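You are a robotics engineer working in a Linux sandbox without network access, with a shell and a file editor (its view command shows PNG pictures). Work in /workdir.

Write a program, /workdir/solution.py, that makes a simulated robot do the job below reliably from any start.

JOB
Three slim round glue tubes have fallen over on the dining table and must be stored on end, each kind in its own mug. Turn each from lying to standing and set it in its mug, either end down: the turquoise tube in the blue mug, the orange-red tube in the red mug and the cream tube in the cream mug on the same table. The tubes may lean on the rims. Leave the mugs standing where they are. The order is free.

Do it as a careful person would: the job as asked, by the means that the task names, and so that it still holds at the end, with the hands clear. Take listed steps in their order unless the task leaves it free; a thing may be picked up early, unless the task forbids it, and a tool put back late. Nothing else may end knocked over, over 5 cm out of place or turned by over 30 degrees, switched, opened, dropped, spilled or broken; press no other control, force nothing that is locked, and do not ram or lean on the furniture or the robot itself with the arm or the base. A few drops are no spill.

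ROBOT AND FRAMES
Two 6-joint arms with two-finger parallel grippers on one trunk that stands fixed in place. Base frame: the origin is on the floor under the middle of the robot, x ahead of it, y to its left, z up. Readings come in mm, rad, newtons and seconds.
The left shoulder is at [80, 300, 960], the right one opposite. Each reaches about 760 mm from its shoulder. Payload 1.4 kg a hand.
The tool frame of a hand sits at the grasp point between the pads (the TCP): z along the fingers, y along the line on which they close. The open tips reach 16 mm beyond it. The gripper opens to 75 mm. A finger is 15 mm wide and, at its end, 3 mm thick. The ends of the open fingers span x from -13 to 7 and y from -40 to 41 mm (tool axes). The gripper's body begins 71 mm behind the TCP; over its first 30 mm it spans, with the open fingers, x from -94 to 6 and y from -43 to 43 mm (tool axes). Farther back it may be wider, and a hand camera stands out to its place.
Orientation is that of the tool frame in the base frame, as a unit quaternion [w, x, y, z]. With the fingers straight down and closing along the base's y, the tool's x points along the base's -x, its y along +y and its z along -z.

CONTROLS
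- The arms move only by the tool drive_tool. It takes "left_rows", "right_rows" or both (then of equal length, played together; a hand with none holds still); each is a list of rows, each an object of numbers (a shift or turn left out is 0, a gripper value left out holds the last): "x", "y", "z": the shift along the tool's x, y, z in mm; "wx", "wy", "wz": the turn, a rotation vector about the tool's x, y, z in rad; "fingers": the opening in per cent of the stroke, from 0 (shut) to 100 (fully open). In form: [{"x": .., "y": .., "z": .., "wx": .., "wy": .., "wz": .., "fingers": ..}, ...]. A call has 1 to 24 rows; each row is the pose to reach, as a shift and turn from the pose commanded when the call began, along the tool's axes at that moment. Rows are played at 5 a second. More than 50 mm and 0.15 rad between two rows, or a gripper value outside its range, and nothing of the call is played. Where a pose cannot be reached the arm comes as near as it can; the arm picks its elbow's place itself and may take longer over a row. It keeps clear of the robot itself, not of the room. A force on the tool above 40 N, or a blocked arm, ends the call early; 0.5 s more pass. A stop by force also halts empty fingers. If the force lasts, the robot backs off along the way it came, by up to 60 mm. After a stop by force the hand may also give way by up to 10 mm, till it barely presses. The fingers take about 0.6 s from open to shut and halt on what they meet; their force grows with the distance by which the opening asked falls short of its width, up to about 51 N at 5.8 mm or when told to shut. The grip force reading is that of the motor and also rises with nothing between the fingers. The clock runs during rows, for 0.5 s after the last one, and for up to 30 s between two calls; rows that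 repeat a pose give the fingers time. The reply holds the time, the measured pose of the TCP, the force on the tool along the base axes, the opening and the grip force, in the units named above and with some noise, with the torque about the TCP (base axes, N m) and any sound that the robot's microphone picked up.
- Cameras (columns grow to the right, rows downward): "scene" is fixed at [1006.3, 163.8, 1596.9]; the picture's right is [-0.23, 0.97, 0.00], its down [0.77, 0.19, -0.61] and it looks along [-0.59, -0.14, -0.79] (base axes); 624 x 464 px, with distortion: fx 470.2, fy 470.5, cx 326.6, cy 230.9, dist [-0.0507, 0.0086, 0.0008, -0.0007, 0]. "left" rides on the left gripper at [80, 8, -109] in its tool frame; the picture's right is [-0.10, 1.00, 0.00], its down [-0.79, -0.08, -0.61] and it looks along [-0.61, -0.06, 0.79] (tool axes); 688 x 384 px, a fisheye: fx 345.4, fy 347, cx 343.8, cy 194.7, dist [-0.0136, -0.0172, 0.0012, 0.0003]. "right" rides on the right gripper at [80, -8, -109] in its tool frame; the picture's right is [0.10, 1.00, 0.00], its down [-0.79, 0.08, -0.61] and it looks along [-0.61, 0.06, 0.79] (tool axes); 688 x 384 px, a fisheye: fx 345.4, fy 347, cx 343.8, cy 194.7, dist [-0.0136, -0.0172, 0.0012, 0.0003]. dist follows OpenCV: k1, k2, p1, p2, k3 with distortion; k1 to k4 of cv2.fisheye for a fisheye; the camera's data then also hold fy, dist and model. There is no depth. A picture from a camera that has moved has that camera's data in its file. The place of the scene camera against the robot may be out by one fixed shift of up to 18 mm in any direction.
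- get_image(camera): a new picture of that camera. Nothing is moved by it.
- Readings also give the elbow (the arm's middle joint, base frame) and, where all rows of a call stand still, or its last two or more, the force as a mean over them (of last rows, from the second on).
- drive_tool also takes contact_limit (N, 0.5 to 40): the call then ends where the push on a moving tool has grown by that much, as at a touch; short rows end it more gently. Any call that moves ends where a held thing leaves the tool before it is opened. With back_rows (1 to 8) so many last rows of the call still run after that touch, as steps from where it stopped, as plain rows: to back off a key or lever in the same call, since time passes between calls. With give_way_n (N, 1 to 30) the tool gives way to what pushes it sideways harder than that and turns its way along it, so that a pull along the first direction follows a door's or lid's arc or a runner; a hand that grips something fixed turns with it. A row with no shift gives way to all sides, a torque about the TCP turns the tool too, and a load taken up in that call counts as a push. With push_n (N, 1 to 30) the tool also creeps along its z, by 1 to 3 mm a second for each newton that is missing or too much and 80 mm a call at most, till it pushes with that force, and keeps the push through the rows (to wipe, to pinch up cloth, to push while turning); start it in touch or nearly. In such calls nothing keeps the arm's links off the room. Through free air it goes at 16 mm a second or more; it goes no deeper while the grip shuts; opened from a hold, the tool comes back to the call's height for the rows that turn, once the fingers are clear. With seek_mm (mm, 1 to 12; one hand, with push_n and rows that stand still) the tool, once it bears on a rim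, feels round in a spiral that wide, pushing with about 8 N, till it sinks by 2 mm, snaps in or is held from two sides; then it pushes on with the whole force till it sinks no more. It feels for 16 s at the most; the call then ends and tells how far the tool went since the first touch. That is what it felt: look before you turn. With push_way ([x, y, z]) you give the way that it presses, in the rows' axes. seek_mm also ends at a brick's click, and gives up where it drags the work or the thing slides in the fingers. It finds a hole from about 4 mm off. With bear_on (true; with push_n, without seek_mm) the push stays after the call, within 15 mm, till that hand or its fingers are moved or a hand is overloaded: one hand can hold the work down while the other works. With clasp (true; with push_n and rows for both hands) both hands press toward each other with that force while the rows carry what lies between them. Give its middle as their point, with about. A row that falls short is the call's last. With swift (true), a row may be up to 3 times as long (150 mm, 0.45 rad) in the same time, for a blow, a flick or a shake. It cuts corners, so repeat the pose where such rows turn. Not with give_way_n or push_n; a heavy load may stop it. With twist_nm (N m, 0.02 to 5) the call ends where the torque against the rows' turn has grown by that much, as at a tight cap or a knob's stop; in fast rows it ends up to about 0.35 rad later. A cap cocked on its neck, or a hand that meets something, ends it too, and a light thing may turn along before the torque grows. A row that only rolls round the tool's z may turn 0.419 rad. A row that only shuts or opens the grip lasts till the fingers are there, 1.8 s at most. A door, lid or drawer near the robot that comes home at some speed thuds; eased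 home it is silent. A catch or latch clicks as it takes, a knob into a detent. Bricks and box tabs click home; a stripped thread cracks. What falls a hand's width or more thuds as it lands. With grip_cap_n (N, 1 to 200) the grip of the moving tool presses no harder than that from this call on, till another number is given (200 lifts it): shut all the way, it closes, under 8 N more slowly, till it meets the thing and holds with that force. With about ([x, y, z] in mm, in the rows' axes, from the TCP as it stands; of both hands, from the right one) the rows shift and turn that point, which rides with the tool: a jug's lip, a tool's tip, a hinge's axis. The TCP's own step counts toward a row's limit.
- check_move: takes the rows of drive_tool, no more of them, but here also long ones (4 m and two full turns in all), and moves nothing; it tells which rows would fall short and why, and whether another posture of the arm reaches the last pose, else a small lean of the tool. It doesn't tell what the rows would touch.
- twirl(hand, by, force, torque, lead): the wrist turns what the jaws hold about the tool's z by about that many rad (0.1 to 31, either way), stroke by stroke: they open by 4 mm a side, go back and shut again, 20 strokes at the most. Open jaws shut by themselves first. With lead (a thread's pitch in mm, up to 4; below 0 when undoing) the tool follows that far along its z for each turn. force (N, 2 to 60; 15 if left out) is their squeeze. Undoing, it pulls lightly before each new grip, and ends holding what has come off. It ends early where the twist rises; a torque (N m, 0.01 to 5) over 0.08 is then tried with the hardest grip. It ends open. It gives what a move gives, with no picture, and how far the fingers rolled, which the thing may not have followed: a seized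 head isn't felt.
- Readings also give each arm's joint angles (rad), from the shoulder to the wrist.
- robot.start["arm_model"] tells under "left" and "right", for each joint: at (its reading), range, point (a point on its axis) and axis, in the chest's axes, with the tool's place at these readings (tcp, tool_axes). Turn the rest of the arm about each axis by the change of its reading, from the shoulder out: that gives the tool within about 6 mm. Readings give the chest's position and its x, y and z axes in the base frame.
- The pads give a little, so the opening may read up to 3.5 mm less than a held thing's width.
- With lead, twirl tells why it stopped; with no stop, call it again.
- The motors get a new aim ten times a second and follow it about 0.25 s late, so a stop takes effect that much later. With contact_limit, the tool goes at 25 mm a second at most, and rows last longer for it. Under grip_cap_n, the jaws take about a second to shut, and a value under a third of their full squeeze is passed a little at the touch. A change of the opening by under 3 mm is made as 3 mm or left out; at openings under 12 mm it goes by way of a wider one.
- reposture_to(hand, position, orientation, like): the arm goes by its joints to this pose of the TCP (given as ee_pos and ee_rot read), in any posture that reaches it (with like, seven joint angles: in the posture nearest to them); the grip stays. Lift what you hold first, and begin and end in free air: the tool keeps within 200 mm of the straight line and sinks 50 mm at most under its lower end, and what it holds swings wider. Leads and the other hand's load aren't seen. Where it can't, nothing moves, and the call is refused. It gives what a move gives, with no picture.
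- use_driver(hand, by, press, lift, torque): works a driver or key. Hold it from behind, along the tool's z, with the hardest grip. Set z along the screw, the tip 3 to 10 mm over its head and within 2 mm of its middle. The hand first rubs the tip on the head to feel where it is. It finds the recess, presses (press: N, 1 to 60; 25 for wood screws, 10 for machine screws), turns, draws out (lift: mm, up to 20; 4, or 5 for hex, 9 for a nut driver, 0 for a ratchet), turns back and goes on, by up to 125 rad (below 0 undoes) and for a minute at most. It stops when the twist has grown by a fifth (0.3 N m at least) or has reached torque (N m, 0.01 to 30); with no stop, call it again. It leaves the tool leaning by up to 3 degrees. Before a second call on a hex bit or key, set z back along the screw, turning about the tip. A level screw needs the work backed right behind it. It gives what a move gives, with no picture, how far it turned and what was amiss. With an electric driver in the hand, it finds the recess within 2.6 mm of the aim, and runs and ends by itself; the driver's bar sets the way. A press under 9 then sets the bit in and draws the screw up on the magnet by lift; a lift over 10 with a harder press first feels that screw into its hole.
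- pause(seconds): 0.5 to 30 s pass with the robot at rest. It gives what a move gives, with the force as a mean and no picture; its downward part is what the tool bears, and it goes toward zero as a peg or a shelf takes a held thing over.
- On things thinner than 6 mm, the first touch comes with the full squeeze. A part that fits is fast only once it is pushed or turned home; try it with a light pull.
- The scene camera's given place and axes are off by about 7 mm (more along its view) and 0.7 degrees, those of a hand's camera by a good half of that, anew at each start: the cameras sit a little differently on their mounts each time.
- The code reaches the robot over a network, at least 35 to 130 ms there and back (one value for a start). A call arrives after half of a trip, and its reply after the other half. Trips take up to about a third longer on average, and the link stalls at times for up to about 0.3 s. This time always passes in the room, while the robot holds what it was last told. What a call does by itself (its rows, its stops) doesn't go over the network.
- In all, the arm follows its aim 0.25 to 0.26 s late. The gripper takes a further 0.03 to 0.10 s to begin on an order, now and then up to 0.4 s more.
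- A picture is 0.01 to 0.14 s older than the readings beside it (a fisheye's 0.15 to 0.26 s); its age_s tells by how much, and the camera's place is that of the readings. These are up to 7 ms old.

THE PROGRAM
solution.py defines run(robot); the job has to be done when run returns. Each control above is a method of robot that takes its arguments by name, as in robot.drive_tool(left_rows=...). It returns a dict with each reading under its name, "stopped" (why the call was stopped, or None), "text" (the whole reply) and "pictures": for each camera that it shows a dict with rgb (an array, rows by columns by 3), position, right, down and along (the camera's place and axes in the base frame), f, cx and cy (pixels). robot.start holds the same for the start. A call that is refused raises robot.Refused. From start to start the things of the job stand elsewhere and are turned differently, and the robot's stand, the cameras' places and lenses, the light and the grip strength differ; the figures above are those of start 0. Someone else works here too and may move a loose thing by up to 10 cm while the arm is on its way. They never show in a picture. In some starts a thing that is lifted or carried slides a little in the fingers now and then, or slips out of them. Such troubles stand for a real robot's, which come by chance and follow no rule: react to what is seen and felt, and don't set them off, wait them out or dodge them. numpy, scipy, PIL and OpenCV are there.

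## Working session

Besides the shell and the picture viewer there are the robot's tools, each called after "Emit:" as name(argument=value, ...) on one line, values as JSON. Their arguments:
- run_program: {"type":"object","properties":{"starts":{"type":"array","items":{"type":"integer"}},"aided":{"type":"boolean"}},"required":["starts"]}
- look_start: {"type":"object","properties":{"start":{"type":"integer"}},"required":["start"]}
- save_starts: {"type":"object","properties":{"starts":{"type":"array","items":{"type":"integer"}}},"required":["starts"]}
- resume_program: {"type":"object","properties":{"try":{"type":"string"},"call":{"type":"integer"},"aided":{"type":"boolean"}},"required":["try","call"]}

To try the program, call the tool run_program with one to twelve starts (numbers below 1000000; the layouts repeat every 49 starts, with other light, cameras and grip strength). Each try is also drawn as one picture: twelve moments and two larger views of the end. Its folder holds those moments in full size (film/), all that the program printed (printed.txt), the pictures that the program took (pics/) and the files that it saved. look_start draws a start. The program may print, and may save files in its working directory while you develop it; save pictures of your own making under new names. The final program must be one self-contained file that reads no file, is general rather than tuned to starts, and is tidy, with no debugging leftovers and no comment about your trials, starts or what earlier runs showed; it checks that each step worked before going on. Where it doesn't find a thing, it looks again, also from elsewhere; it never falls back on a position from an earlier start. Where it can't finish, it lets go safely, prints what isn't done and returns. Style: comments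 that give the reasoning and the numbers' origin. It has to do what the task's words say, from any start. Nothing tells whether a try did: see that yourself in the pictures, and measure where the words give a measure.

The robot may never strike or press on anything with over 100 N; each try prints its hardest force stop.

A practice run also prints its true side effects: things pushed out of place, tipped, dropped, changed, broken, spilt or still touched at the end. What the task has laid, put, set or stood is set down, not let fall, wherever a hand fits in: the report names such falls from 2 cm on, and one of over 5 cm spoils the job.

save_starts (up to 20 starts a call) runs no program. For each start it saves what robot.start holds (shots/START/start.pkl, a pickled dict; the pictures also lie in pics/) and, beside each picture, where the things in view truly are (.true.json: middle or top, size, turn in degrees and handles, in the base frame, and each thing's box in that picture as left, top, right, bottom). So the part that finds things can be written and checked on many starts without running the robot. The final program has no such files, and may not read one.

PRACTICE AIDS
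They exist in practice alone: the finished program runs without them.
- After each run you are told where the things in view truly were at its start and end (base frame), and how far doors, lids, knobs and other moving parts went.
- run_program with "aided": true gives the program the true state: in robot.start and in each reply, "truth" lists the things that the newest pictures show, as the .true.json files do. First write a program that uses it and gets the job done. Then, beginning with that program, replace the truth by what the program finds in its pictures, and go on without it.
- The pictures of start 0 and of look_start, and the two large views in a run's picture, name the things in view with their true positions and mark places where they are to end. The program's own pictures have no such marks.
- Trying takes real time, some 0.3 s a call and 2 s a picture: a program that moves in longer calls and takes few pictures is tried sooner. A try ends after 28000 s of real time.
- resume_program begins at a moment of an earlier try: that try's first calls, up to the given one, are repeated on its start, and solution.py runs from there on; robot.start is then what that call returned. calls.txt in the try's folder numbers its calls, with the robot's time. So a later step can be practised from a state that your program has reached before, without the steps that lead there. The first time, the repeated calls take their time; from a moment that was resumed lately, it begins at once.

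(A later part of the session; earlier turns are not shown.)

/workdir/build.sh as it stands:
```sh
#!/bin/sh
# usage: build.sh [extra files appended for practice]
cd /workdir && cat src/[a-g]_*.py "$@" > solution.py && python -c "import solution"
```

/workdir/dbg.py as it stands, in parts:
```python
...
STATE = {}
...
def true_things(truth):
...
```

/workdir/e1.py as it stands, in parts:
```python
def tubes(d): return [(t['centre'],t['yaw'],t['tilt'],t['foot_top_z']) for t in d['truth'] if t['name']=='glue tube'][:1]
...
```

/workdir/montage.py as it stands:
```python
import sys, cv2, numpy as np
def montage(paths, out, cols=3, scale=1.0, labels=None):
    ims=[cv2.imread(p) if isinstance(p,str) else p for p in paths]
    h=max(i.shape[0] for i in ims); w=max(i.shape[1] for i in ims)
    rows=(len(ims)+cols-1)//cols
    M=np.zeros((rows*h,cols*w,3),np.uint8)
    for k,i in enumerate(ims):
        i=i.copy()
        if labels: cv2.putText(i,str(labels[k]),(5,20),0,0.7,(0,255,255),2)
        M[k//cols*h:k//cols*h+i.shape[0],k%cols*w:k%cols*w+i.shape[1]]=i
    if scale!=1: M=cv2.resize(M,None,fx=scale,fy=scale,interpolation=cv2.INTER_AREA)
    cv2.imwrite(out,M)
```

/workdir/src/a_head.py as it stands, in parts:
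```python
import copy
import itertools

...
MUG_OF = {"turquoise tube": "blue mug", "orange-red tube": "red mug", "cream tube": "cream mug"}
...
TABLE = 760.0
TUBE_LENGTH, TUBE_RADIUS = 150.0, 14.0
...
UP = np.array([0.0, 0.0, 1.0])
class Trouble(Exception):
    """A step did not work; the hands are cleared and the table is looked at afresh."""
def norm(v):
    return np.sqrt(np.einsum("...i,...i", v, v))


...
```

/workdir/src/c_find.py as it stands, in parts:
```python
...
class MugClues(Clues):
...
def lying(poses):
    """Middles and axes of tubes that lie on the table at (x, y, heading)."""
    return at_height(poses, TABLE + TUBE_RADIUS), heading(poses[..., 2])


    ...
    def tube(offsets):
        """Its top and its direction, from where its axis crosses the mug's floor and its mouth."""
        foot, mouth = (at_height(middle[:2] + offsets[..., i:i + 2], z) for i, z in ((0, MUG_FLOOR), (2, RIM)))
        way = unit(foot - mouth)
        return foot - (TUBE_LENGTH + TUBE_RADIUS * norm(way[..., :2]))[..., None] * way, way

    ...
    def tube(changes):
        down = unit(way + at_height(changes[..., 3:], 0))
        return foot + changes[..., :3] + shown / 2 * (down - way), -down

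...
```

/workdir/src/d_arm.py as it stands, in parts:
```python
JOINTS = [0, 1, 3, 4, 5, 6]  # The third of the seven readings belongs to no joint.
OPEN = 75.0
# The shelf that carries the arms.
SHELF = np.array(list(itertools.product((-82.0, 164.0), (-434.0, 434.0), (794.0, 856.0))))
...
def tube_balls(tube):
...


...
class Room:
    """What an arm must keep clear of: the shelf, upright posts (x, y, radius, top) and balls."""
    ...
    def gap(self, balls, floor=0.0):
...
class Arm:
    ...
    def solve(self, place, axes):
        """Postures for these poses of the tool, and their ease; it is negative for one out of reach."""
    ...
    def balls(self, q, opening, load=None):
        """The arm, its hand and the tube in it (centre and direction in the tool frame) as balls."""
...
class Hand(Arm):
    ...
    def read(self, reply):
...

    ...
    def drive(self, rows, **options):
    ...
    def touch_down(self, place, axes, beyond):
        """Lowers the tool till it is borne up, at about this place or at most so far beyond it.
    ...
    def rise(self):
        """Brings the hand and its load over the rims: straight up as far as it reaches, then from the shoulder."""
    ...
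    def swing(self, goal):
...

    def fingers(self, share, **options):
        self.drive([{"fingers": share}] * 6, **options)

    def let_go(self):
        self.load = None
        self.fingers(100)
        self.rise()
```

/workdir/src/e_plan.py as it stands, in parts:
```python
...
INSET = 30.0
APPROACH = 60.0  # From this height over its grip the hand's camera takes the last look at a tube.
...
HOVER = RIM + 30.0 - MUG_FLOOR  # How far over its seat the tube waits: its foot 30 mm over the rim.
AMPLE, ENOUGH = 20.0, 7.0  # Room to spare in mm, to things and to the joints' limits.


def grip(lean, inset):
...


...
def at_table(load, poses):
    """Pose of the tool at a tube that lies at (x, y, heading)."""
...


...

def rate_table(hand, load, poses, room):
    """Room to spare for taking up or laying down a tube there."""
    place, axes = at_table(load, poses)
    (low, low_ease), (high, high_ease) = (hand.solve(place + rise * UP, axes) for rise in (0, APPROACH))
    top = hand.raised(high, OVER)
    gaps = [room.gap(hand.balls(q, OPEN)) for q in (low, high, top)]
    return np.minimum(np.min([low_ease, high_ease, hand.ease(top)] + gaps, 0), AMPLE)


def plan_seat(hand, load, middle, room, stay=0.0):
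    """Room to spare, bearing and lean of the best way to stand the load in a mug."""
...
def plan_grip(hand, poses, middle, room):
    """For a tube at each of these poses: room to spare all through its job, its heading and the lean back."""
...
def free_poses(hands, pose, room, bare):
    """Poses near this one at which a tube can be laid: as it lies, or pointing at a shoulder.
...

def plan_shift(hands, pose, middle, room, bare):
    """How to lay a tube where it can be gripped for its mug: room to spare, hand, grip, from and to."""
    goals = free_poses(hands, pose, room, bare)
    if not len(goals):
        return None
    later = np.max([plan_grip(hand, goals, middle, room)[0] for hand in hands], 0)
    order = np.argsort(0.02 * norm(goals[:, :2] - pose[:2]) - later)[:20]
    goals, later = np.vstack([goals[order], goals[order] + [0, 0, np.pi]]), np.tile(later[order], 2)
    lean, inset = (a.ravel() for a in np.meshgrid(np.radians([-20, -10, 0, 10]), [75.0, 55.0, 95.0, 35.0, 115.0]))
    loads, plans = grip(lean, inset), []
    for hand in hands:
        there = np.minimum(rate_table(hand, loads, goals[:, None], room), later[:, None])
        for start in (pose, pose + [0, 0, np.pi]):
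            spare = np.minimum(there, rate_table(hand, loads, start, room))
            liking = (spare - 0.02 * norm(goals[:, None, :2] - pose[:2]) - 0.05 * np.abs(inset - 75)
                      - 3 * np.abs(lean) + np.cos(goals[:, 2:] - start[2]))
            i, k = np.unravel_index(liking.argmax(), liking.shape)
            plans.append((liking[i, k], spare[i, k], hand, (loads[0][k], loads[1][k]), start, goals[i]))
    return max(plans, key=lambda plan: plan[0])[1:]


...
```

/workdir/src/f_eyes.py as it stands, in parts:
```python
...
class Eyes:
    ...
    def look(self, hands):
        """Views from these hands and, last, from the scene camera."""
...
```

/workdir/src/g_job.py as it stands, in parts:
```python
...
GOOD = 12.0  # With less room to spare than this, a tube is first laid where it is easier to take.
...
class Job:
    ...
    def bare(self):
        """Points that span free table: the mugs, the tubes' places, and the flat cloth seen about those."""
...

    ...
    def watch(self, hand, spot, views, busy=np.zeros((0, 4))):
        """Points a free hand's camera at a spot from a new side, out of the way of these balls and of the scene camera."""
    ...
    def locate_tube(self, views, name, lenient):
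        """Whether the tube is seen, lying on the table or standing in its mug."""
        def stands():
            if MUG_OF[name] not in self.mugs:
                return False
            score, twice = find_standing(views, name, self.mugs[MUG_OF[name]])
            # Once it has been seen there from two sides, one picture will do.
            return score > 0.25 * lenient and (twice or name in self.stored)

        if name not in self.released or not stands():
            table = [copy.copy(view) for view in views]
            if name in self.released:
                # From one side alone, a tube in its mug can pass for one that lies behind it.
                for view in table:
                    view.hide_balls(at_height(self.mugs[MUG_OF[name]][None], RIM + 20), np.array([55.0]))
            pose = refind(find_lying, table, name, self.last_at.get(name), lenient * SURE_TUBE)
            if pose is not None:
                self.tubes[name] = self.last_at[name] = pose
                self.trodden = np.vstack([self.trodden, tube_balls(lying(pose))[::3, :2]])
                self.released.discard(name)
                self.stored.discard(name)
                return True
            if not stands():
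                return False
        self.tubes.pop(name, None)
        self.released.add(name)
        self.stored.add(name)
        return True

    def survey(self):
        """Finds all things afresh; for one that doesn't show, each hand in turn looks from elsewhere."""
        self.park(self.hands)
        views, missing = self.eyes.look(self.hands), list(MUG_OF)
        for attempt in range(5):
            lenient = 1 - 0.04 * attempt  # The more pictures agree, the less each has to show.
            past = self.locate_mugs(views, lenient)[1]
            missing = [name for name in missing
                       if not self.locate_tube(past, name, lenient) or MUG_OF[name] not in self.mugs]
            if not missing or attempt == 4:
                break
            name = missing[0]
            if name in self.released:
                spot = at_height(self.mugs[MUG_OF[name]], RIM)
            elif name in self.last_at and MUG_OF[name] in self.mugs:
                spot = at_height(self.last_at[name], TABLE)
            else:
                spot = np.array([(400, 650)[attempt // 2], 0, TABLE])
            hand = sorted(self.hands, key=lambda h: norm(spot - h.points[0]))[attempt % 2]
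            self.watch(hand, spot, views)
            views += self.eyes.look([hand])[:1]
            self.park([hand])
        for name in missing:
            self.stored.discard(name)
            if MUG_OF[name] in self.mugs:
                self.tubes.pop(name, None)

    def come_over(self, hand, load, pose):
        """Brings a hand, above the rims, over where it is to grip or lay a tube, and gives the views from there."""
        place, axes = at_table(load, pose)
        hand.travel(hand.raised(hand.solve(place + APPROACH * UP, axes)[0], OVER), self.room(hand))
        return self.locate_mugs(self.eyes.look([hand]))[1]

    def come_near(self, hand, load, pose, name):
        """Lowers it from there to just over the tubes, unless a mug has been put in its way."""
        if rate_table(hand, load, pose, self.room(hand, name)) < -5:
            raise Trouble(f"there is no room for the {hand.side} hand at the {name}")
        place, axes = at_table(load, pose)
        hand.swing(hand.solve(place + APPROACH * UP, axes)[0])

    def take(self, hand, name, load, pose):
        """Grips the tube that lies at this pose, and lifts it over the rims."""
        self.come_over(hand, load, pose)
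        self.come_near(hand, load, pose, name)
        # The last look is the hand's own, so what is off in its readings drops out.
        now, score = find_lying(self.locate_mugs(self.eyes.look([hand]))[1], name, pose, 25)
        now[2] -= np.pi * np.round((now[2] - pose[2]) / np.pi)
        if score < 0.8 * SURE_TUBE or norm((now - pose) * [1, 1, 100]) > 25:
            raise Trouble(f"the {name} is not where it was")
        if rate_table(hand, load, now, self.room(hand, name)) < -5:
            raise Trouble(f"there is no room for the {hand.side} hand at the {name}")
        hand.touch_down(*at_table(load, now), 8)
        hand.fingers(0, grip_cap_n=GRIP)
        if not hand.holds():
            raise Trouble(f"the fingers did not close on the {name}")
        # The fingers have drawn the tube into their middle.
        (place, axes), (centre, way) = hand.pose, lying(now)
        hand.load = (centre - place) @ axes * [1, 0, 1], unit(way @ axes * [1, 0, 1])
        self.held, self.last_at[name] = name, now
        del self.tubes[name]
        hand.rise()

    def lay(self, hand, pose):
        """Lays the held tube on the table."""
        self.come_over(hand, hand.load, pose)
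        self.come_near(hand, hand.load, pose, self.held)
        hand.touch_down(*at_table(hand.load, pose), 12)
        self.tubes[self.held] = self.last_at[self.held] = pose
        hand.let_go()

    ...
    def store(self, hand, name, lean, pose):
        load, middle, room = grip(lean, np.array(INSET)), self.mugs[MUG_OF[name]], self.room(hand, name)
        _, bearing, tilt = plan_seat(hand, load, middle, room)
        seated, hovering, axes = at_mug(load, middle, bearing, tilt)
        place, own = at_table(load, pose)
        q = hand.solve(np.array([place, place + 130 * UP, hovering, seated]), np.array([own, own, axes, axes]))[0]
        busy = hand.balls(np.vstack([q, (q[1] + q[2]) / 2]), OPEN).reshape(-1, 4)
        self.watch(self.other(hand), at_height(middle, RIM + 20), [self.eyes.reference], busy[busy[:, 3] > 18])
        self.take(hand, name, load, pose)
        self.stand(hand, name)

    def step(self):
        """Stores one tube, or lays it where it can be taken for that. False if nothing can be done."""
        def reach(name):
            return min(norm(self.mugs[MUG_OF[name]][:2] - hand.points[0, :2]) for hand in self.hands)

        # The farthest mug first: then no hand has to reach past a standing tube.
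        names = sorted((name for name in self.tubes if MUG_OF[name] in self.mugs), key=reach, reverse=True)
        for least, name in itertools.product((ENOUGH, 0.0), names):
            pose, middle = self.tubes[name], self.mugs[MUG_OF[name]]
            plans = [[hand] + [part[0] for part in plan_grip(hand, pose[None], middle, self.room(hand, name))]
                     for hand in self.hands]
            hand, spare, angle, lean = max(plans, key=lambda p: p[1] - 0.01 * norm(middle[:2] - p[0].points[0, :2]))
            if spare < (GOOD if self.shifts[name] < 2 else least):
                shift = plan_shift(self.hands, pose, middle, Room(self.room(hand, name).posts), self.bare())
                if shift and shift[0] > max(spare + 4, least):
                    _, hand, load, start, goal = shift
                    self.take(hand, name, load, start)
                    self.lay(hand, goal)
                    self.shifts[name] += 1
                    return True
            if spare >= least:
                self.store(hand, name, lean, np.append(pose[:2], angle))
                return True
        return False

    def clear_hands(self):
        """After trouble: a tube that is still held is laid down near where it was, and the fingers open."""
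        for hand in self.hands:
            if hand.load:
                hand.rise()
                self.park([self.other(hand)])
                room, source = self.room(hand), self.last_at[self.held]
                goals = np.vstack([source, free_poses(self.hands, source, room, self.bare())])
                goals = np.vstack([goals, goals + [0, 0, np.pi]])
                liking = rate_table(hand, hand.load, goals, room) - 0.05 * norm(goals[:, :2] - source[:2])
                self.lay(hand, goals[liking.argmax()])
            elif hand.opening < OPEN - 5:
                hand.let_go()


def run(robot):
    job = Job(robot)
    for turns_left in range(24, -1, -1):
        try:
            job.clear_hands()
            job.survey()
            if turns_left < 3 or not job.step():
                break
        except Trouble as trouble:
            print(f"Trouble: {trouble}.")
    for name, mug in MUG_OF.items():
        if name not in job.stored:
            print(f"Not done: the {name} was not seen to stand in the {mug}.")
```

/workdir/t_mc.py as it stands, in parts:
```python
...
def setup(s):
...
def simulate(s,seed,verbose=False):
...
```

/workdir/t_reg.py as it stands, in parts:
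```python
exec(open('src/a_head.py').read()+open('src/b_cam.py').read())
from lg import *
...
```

```bash
cd /workdir && cat t_mc.py; cat dbg.py; ls runs
```

```text
from replay import *
import sys,time
from feas import truth
class Rb: pass
def setup(s):
    r=Rb(); r.start=pickle.load(open(f'shots/{s}/start.pkl','rb')); job=Job(r); T,M=truth(s)
    for h in job.hands:
        out=heading(np.radians(-45.0 if h.side=="left" else 45.0)); h.q=h.solve(np.array([340,0.93*h.points[0,1],1000]),frame(-unit(out+0.5*UP),np.cross(UP,out)))[0]
    for k in range(3):
        job.mugs[MN[k]]=np.r_[M[k][0][:2],M[k][1]]; job.tubes[TN[k]]=np.r_[T[k][0][:2],np.arctan2(T[k][1][1],T[k][1][0])]
    job.trodden=np.vstack([tube_balls(lying(p))[::3,:2] for p in job.tubes.values()])
    u=T[0][1][:2]*np.sign(T[0][1][0]); v=np.array([-u[1],u[0]])
    edge=lambda p:np.minimum((p-T[1][0][:2])@u+85,(p-T[2][0][:2])@v+100)
    g=grid(20); job.eyes.cloth=g[edge(g)>30]
    return job,edge
def disturb(job,edge,name,rng):
    p0=job.tubes[name]
    while True:
        slip=rng.random()<0.4; d=rng.uniform(0,140) if slip else rng.uniform(30,100)
        p=p0+np.r_[d*heading(np.array(rng.uniform(0,7)))[:2],rng.normal()*(0.6 if slip else 0.3)]
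        b=tube_balls(lying(p))
        if edge(p[:2])>30 and edge(b[:,:2]).min()>-20 and Room(job.room(job.hands[0],name).posts).gap(b)>(0 if slip else 8): break
    job.tubes[name]=p; job.trodden=np.vstack([job.trodden,b[::3,:2]])
def simulate(s,seed,verbose=False):
    rng=np.random.default_rng([s,seed]); job,edge=setup(s); log=[]; which=TN[rng.integers(3)]; st=dict(done=seed==0)
    class Moved(Exception): pass
    def take(hand,name,load,pose):
        if name==which and not st['done']: st['done']=True; disturb(job,edge,name,rng); log.append(f'{name[:4]} moved {job.tubes[name]*[1,1,57.3]}'); raise Moved
        job.held=name; hand.load=load; del job.tubes[name]
    def lay(hand,pose): job.tubes[job.held]=pose; hand.load=None; log.append(f'shift {job.held[:4]} {pose*[1,1,57.3]}')
    def stand(hand,name): job.released.add(name); hand.load=None; log.append(f'store {name[:4]}')
    job.take,job.lay,job.stand,job.watch=take,lay,stand,lambda *a:0
    for _ in range(12):
        try:
            if not job.step(): break
        except Moved: pass
    return len(job.released)==3,log,job
if __name__=='__main__':
    res=[]; t=time.time()
    for s in range(int(sys.argv[1]),49,2):
        for seed in range(int(sys.argv[2]),int(sys.argv[3])):
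            ok,log,job=simulate(s,seed); res.append((s,seed,ok,sum('shift' in l for l in log),job.mugs,job.tubes,job.released))
    pickle.dump(res,open(f'mc{sys.argv[1]}.pkl','wb')); print(len(res),'fails',[(r[0],r[1]) for r in res if not r[2]],'shifts',np.mean([r[3] for r in res]),'t',(time.time()-t)/len(res))


# ---------------- debugging wrapper (not part of the final program) ----------------
import pickle, time, traceback
np.set_printoptions(precision=1, suppress=True, linewidth=200)
LOG = []
STATE = {}
TN = list(MUG_OF); MN = list(MUG_OF.values())


class Spy:
    def __init__(s, robot):
        s.r = robot; s.start = robot.start; s.Refused = robot.Refused; s.n = 0; s.t = 0; s.pics = {}; s.truth = None; s.moves = []
    def drive_tool(s, **k):
        s.n += 1
        d = s.r.drive_tool(**k); s.t = d['time']; side = 'left' if 'left_rows' in k else 'right'
        s.moves.append((s.n, side, k, {a: b for a, b in d.items() if a not in ('pictures',)}))
        if d['stopped']: print('  STOP', s.n, d['stopped'][:70], d[side + '_opening'], end=' ')
        if 'out of reach' in d['text']: t = d['text']; print('  REACH', s.n, t[t.index('out of reach') + 45:][:70], end='')
        return d
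    def pause(s, **k):
        s.n += 1; d = s.r.pause(**k); s.t = d['time']; s.last = {a: b for a, b in d.items() if a != 'pictures'}; return d
    def get_image(s, camera):
        s.n += 1; d = s.r.get_image(camera=camera)
        s.pics[camera] = (s.n, {a: b for a, b in d['pictures'][camera].items() if a != 'rgb'})
        if camera == 'scene' and 'truth' in d: s.truth = d['truth']
        return d


def true_things(truth):
    if not truth: return None
    T = [t for t in truth if t['name'] == 'glue tube']; M = [t for t in truth if t['name'] == 'mug']
    if len(T) != 3 or len(M) != 3: return None
    o = {}
    for n, t in zip(TN, T):
        y, a = np.radians([t['yaw'], t['tilt']])
        o[n] = (np.array(t['centre']), np.array([np.sin(y) * np.sin(a), -np.cos(y) * np.sin(a), np.cos(a)]))
    for n, t in zip(MN, M):
        y = np.radians(t['yaw']); o[n] = np.r_[np.array(t['centre'][:2]) - 19.5 * heading(y)[:2], y]
    return o


_look = Eyes.look
def look(self, hands, *a, **k):
    spy = self.robot; spy.pics = {}
    before = [(h.offset.copy(), h.skew.copy(), h.load) for h in self.hands]
    job = STATE['job']
    views = _look(self, hands, *a, **k)
    tt = true_things(spy.truth)
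    if tt: STATE['true'] = tt
    LOG.append(dict(tag=[f.name for f in traceback.extract_stack()[-5:-1]], pics=spy.pics, reply=spy.last, hands=[h.side for h in hands], before=before,
                    after=[(h.offset.copy(), h.skew.copy()) for h in self.hands], true=tt, truth=spy.truth, n=spy.n, name=STATE.get('name'),
                    mugs=dict(job.mugs), tubes=dict(job.tubes), released=set(job.released), stored=set(job.stored), last_at=dict(job.last_at)))
    return views
Eyes.look = look


def traced(cls, name, show=lambda *a: ''):
    f = getattr(cls, name)
    def g(self, *a, **k):
        spy = STATE['spy']
        if name in ('take', 'stand'): STATE['name'] = a[1]
        print(('\n' if name == 'take' else ' | ') + f'{name} #{spy.n}', show(*a), end='')
        return f(self, *a, **k)
    setattr(cls, name, g)
traced(Job, 'take', lambda h, n, load, pose: f'{h.side[0]} {n[:4]} a{np.degrees(np.arcsin(load[1][2])):.0f} {pose[0]:.0f},{pose[1]:.0f}')
traced(Job, 'lay', lambda h, pose: f'{pose[0]:.0f},{pose[1]:.0f}')
traced(Job, 'stand')

_td = Hand.touch_down
def td(self, place, axes, beyond):
    o = _td(self, place, axes, beyond); print(f'  td{(self.pose[0] - place)[2]:+.0f}', end=''); return o
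Hand.touch_down = td

def err(tag, name, v):
    tt = STATE.get('true'); LOG[-1].setdefault('notes', []).append((tag, name, v))
_sv = Job.survey
def sv(self):
    n = len(LOG); _sv(self); tt = STATE.get('true')
    if len(LOG) > n + 1: print(f' [survey +{len(LOG) - n - 1}]', end='')
    for k in (TN + MN) if tt else ():
        if k in MN: e = norm(self.mugs[k][:2] - tt[k][:2]) if k in self.mugs else 999
        elif tt[k][0][2] < 800: e = norm(self.tubes[k][:2] - tt[k][0][:2]) if k in self.tubes else 999
        else: e = 0 if k in self.stored else 999
        if e > 12: print(f' [BAD {k} {e:.0f} #{STATE["spy"].n}]', end='')
        if k in self.mugs and np.cos(self.mugs[k][2] - tt[k][2]) < 0.9: print(f' [handle {k}]', end='')
Job.survey = sv
_sl = Job.sight_load
def sl(self, hand, name):
    n = len(LOG); _sl(self, hand, name); tt = STATE.get('true'); m = MUG_OF[name]
    if len(LOG) > n + 1: print(f' [sight +{len(LOG) - n - 1}]', end='')
    if tt:
        p, a = hand.pose; e = p + a @ hand.load[0] - tt[name][0] - np.r_[self.mugs[m][:2] - tt[m][:2], 0]
        print(f' e{norm(e):.0f}', end='')
    else: print(' s', end='')
Job.sight_load = sl

_init = Job.__init__
def init(self, robot):
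    _init(self, robot); STATE['job'] = self
Job.__init__ = init

_run = run
def run(robot):
    spy = STATE['spy'] = Spy(robot); t0 = time.process_time()
    try:
        _run(spy)
    finally:
        pickle.dump(dict(log=LOG, moves=spy.moves, start={a: b for a, b in robot.start.items() if a != 'pictures'},
                         start_pics={c: {a: b for a, b in p.items() if a != 'rgb'} for c, p in robot.start['pictures'].items()}), open('log.pkl', 'wb'))
        print(f'\nend #{spy.n} t{spy.t:.0f} cpu {time.process_time() - t0:.0f}')
004_start3
005_start3
005_start4
005_start5
006_start11
007_start11
008_start0
008_start3
009_start1
009_start11
009_start17
009_start2
009_start4
009_start5
009_start6
009_start9
010_start13
010_start14
010_start18
010_start2
010_start21
010_start33
010_start34
010_start46
010_start47
010_start6
011_start13
011_start33
011_start7
011_start8
012_start59
012_start61
```

```bash
cd /workdir && python - <<'EOF'
import re
def sub(path, a, b, n=1):
    s=open(path).read(); assert s.count(a)>=1, (path,a); 
    if n==1: assert s.count(a)==1,(path,a,s.count(a))
    open(path,'w').write(s.replace(a,b))
# --- arm
sub('src/d_arm.py','OPEN = 75.0\n','OPEN, NARROW = 75.0, 54.0  # Openings in mm; the narrow one still leaves 13 mm on each side of a tube.\n')
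sub('src/d_arm.py','''    def fingers(self, share, **options):
        self.drive([{"fingers": share}] * 6, **options)

    def let_go(self):
        self.load = None
        self.fingers(100)
        self.rise()
''','''    def fingers(self, opening, **options):
        if abs(opening - self.opening) > 5 or options:
            self.drive([{"fingers": 100 * opening / OPEN}] * 6, **options)

    def let_go(self, opening):
        """Opens so far, rises, and opens fully once it is clear."""
        self.load = None
        self.fingers(opening)
        self.rise()
        self.fingers(OPEN)

    def set_down(self):
        """The last resort: lowers the load from where it is till something bears it, and lets go."""
        (place, axes), (centre, way) = self.pose, self.load
        lowest = (place + axes @ centre)[2] - abs(axes @ way)[2] * TUBE_LENGTH / 2 - TUBE_RADIUS
        with contextlib.suppress(Trouble):
            self.touch_down(place - (lowest - TABLE) * UP, axes, 25)
        with contextlib.suppress(Trouble):
            self.let_go(NARROW)
''')
sub('src/a_head.py','import copy\n','import contextlib\nimport copy\n')
# --- plan
sub('src/e_plan.py','def rate_table(hand, load, poses, room):','def rate_table(hand, load, poses, room, opening=NARROW):')
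sub('src/e_plan.py','gaps = [room.gap(hand.balls(q, OPEN)) for q in (low, high, top)]','gaps = [room.gap(hand.balls(q, opening)) for q in (low, high, top)]')
sub('src/e_plan.py','''def plan_shift(hands, pose, middle, room, bare):
    """How to lay a tube where it can be gripped for its mug: room to spare, hand, grip, from and to."""
    goals = free_poses(hands, pose, room, bare)
    if not len(goals):
        return None
    later = np.max([plan_grip(hand, goals, middle, room)[0] for hand in hands], 0)
''','''def plan_shift(hands, rooms, pose, middle, bare):
    """How to lay a tube where it can be gripped for its mug: room to spare, hand, grip, from and to."""
    table = Room(rooms[0].posts)
    goals = free_poses(hands, pose, table, bare)
    if not len(goals):
        return None
    later = np.max([plan_grip(hand, goals, middle, table)[0] for hand in hands], 0)
''')
sub('src/e_plan.py','''    lean, inset = (a.ravel() for a in np.meshgrid(np.radians([-20, -10, 0, 10]), [75.0, 55.0, 95.0, 35.0, 115.0]))
    loads, plans = grip(lean, inset), []
    for hand in hands:
''','''    lean, inset = (a.ravel() for a in np.meshgrid(np.radians(np.arange(-20, 31, 10)), np.linspace(20, 130, 7)))
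    loads, plans = grip(lean, inset), []
    for hand, room in zip(hands, rooms):
''')
# --- job
sub('src/g_job.py','''        """Lowers it from there to just over the tubes, unless a mug has been put in its way."""
        if rate_table(hand, load, pose, self.room(hand, name)) < -5:
            raise Trouble(f"there is no room for the {hand.side} hand at the {name}")
        place, axes = at_table(load, pose)
        hand.swing(hand.solve(place + APPROACH * UP, axes)[0])
''','''        """Lowers it from there to just over the tubes, and tells how wide the fingers may stand at the table."""
        opening = self.opening_at(hand, load, pose, name)
        if not hand.load:
            hand.fingers(opening)
        place, axes = at_table(load, pose)
        hand.swing(hand.solve(place + APPROACH * UP, axes)[0])
        return opening
''')
sub('src/g_job.py','''    def come_over(self''','''    def opening_at(self, hand, load, pose, name):
        """Fully open where there is room for that, else narrow; a mug may also have been put right in the way."""
        wide, narrow = (rate_table(hand, load, pose, self.room(hand, name), opening) for opening in (OPEN, NARROW))
        if narrow < TIGHTEST - 4:
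            raise Trouble(f"there is no room for the {hand.side} hand at the {name}")
        return OPEN if wide >= min(narrow, AMPLE) - 3 else NARROW

    def come_over(self''')
sub('src/g_job.py','''        if rate_table(hand, load, now, self.room(hand, name)) < -5:
            raise Trouble(f"there is no room for the {hand.side} hand at the {name}")
        hand.touch_down''','''        hand.fingers(self.opening_at(hand, load, now, name))
        hand.touch_down''')
sub('src/g_job.py','''        self.come_near(hand, hand.load, pose, self.held)
''','''        opening = self.come_near(hand, hand.load, pose, self.held)
''')
sub('src/g_job.py','''self.last_at[self.held] = pose
        hand.let_go()''','''self.last_at[self.held] = pose
        hand.let_go(opening)''')
sub('src/g_job.py','''        self.released.add(name)
        hand.let_go()''','''        self.released.add(name)
        hand.let_go(OPEN)''')
sub('src/g_job.py','''            elif hand.opening < OPEN - 5:
                hand.let_go()''','''            elif hand.opening < OPEN - 5:
                hand.let_go(NARROW)''')
sub('src/g_job.py','''        load, middle, room = grip(lean, np.array(INSET)), self.mugs[MUG_OF[name]], self.room(hand, name)
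        _, bearing, tilt = plan_seat(hand, load, middle, room)
''','''        load, middle = grip(lean, np.array(INSET)), self.mugs[MUG_OF[name]]
        _, bearing, tilt = plan_seat(hand, load, middle, Room(self.room(hand, name).posts))
''')
sub('src/g_job.py','''        for least, name in itertools.product((ENOUGH, 0.0), names):
            pose, middle = self.tubes[name], self.mugs[MUG_OF[name]]
            plans = [[hand] + [part[0] for part in plan_grip(hand, pose[None], middle, self.room(hand, name))]
                     for hand in self.hands]
            hand, spare, angle, lean = max(plans, key=lambda p: p[1] - 0.01 * norm(middle[:2] - p[0].points[0, :2]))
            if spare < (GOOD if self.shifts[name] < 2 else least):
                shift = plan_shift(self.hands, pose, middle, Room(self.room(hand, name).posts), self.bare())
''','''        for least, name in itertools.product((ENOUGH, TIGHTEST), names):
            pose, middle = self.tubes[name], self.mugs[MUG_OF[name]]
            rooms = [self.room(hand, name) for hand in self.hands]
            # The other arm is no hindrance here: it goes out of the way first.
            plans = [[hand] + [part[0] for part in plan_grip(hand, pose[None], middle, Room(rooms[0].posts))]
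                     for hand in self.hands]
            hand, spare, angle, lean = max(plans, key=lambda p: p[1] - 0.01 * norm(middle[:2] - p[0].points[0, :2]))
            if spare < (GOOD if self.shifts[name] < 2 else least):
                shift = plan_shift(self.hands, rooms, pose, middle, self.bare())
''')
sub('src/e_plan.py','AMPLE, ENOUGH = 20.0, 7.0  # Room to spare in mm, to things and to the joints\' limits.\n',
 '''# Room to spare in mm, to things and to the joints' limits. The balls that stand for the hand
# are some mm too stout, so where nothing better is to be had, even a little less than none will do.
AMPLE, ENOUGH, TIGHTEST = 20.0, 2.0, -8.0
''')
sub('src/g_job.py','''            print(f"Trouble: {trouble}.")
''','''            print(f"Trouble: {trouble}.")
    for hand in job.hands:
        if hand.load:
            hand.set_down()
''')
sub('src/g_job.py','''            self.watch(hand, spot, views)
            views += self.eyes.look([hand])[:1]
''','''            with contextlib.suppress(Trouble):  # Then the next look is from another side.
                self.watch(hand, spot, views)
            views += self.eyes.look([hand])[:1]
''')
EOF
./build.sh && cat replay.py | head -20
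export OMP_NUM_THREADS=1 OPENBLAS_NUM_THREADS=1
(timeout 560 python t_mc.py 0 0 5 > mc0.txt 2>&1 &) ; timeout 560 python t_mc.py 1 0 5 > mc1.txt 2>&1; sleep 20; cat mc0.txt mc1.txt
```

```text
import pickle,glob,cv2,os
for f in ('a_head','b_cam','c_find','d_arm','e_plan','f_eyes','g_job'): exec(open(f'/workdir/src/{f}.py').read())
np.set_printoptions(precision=1,suppress=True,linewidth=200)
TN = list(MUG_OF); MN = list(MUG_OF.values())
class Fake:
    def __init__(s,run):
        s.run=run; s.D=pickle.load(open(run+'/log.pkl','rb')); s.start=dict(s.D['start'])
        ns=sorted(n for e in s.D['log'] for c,(n,p) in e['pics'].items()); fs=sorted(int(os.path.basename(f).split('_')[0]) for f in glob.glob(run+'/pics/*.png'))[3:]
        s.num=dict(zip(ns,fs)); s.num[0]=0
        s.start['pictures']={c:dict(p,rgb=s.rgb(0,c)) for c,p in s.D['start_pics'].items()}
    def rgb(s,n,c): return cv2.imread(f'{s.run}/pics/{s.num[n]:03d}_{c}.png')[...,::-1]
    def pause(s,**k): return s.e['reply']
    def get_image(s,camera):
        n,p=s.e['pics'][camera]; return {'pictures':{camera:dict(p,rgb=s.rgb(n,camera))}}
def restore(job,r,e):
    r.e=e
    for h,(o,k,l) in zip(job.hands,e['before']): h.offset,h.skew,h.load=o.copy(),Rotation.from_matrix(k).as_matrix(),l; h.read(e['reply'])
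    job.mugs,job.tubes,job.released=dict(e['mugs']),dict(e['tubes']),set(e['released'])
    return [h for h in job.hands if h.side in e['hands']]
125 fails [(34, 3)] shifts 0.536 t 3.0243832607269288
120 fails [(47, 1)] shifts 0.7083333333333334 t 3.659244652589162
```

```bash
cd /workdir && export OMP_NUM_THREADS=1 OPENBLAS_NUM_THREADS=1; cat t_mcv.py; python t_mcv.py; python - <<'EOF'
from t_mc import *
for s,seed in ((34,3),(47,1)):
    ok,log,job=simulate(s,seed); print(log); print(job.mugs, job.tubes)
    for name in job.tubes:
        pose=job.tubes[name]; middle=job.mugs[MUG_OF[name]]
        rooms=[job.room(h,name) for h in job.hands]
        print([plan_grip(h,pose[None],middle,Room(rooms[0].posts))[0] for h in job.hands])
        sh=plan_shift(job.hands,rooms,pose,middle,job.bare()); print(sh[0],sh[1].side,sh[2:])
        print(Room(rooms[0].posts).gap(tube_balls(lying(pose))))
EOF
```

```text
from t_mc import *
from montage import montage
R=pickle.load(open('mc0.pkl','rb'))+pickle.load(open('mc1.pkl','rb'))
print('undisturbed shifts',[(r[0],r[3]) for r in R if r[1]==0 and r[3]],'hist',np.bincount([r[3] for r in R]))
ims=[];lab=[]
for s,seed,ok,n,mugs,tubes,rel in R:
    if ok: continue
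    im=np.full((450,450,3),255,np.uint8); P=lambda p:(int(225-p[1]*0.6),int(520-p[0]*0.6))
    for (t,m),col in zip(MUG_OF.items(),((200,200,0),(0,60,255),(120,180,200))):
        cv2.circle(im,P(mugs[m]),23,col,-1 if t in rel else 2); cv2.line(im,P(mugs[m][:2]+39*heading(mugs[m][2])[:2]),P(mugs[m][:2]+76*heading(mugs[m][2])[:2]),col,6)
        if t in tubes: c,u=lying(tubes[t]); cv2.line(im,P(c-62*u),P(c+62*u),col,16)
    cv2.line(im,P([164,400]),P([164,-400]),(0,0,0),2); ims.append(im); lab.append(f'{s},{seed} n{n}')
if ims: montage(ims[:12],'v/a.png',cols=4,labels=lab)
undisturbed shifts [(0, 1), (2, 1), (6, 1), (14, 1), (16, 1), (20, 1), (24, 1), (28, 1), (30, 1), (32, 1), (34, 1), (1, 1), (3, 1), (7, 1), (9, 1), (11, 1), (13, 1), (19, 1), (21, 1), (23, 1), (27, 1), (29, 1), (33, 1), (35, 1), (37, 1), (39, 1), (43, 1), (47, 1)] hist [ 98 142   5]
['crea moved [577.9 -84.6  -9.7]', 'store turq', 'store oran']
{'blue mug': array([614.1, -24.3,  -2.9]), 'red mug': array([540.7, 191.4,   2.2]), 'cream mug': array([ 790.1, -120.5,    0.7])} {'cream tube': array([577.9, -84.6,  -0.2])}
[array([-446.8]), array([-120.4])]
-31.396732330322266 right ((array([-50.7,  -0. ,  21.6]), array([ 0.9,  0. , -0.3])), array([577.9, -84.6,   3. ]), array([510. , -90. ,   2.4]))
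-3.2152557373046875
['crea moved [ 556.2 -168.6    4.5]', 'store turq', 'store oran']
{'blue mug': array([580.5, -95.5,   2. ]), 'red mug': array([470. , 179.4,  -0.2]), 'cream mug': array([ 783.5, -153.7,    3.1])} {'cream tube': array([ 556.2, -168.6,    0.1])}
[array([-690.7]), array([-366.6])]
-24.591938018798828 right ((array([-50.7,  -0. ,  21.6]), array([ 0.9,  0. , -0.3])), array([ 556.2, -168.6,    3.2]), array([ 490. , -170. ,    2.3]))
2.5470199584960938
```

```bash
cd /workdir && export OMP_NUM_THREADS=1 OPENBLAS_NUM_THREADS=1; python - <<'EOF'
from t_mc import *
for s,seed,p in ((34,3,[577.9,-84.6,np.radians(-9.7)]),(47,1,[556.2,-168.6,np.radians(4.5)])):
    job,edge=setup(s); name='cream tube'; job.tubes[name]=pose=np.array(p); middle=job.mugs[MUG_OF[name]]
    rooms=[job.room(h,name) for h in job.hands]
    print([plan_grip(h,pose[None],middle,Room(rooms[0].posts))[0] for h in job.hands])
    sh=plan_shift(job.hands,rooms,pose,middle,job.bare()); print(sh[0],sh[1].side,sh[2:])
EOF
```

```text
[array([-446.7]), array([-120.3])]
-19.13751220703125 right ((array([-53.6,  -0. ,  12.5]), array([ 1. ,  0. , -0.2])), array([577.9, -84.6,   3. ]), array([ 530. , -110. ,    2.4]))
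[array([-690.7]), array([-366.7])]
-4.980975151062012 right ((array([-50.7,  -0. ,  21.6]), array([ 0.9,  0. , -0.3])), array([ 556.2, -168.6,    3.2]), array([ 510. , -170. ,    2.3]))
```

```bash
cd /workdir && python - <<'EOF'
s=open('dbg.py').read()
s=s.replace("""    tt = true_things(spy.truth)
    if tt: STATE['true'] = tt
""","""    tt = true_things(spy.truth)
    if tt: STATE['true'] = tt
    for h, (o, k, l) in zip(self.hands, before):
        if h in hands and np.array_equal(o, h.offset) and np.array_equal(k, h.skew): print(f' [unreg {h.side[0]} #{spy.n}]', end='')
""")
open('dbg.py','w').write(s)
EOF
./build.sh dbg.py
```

```text
(no output)
```

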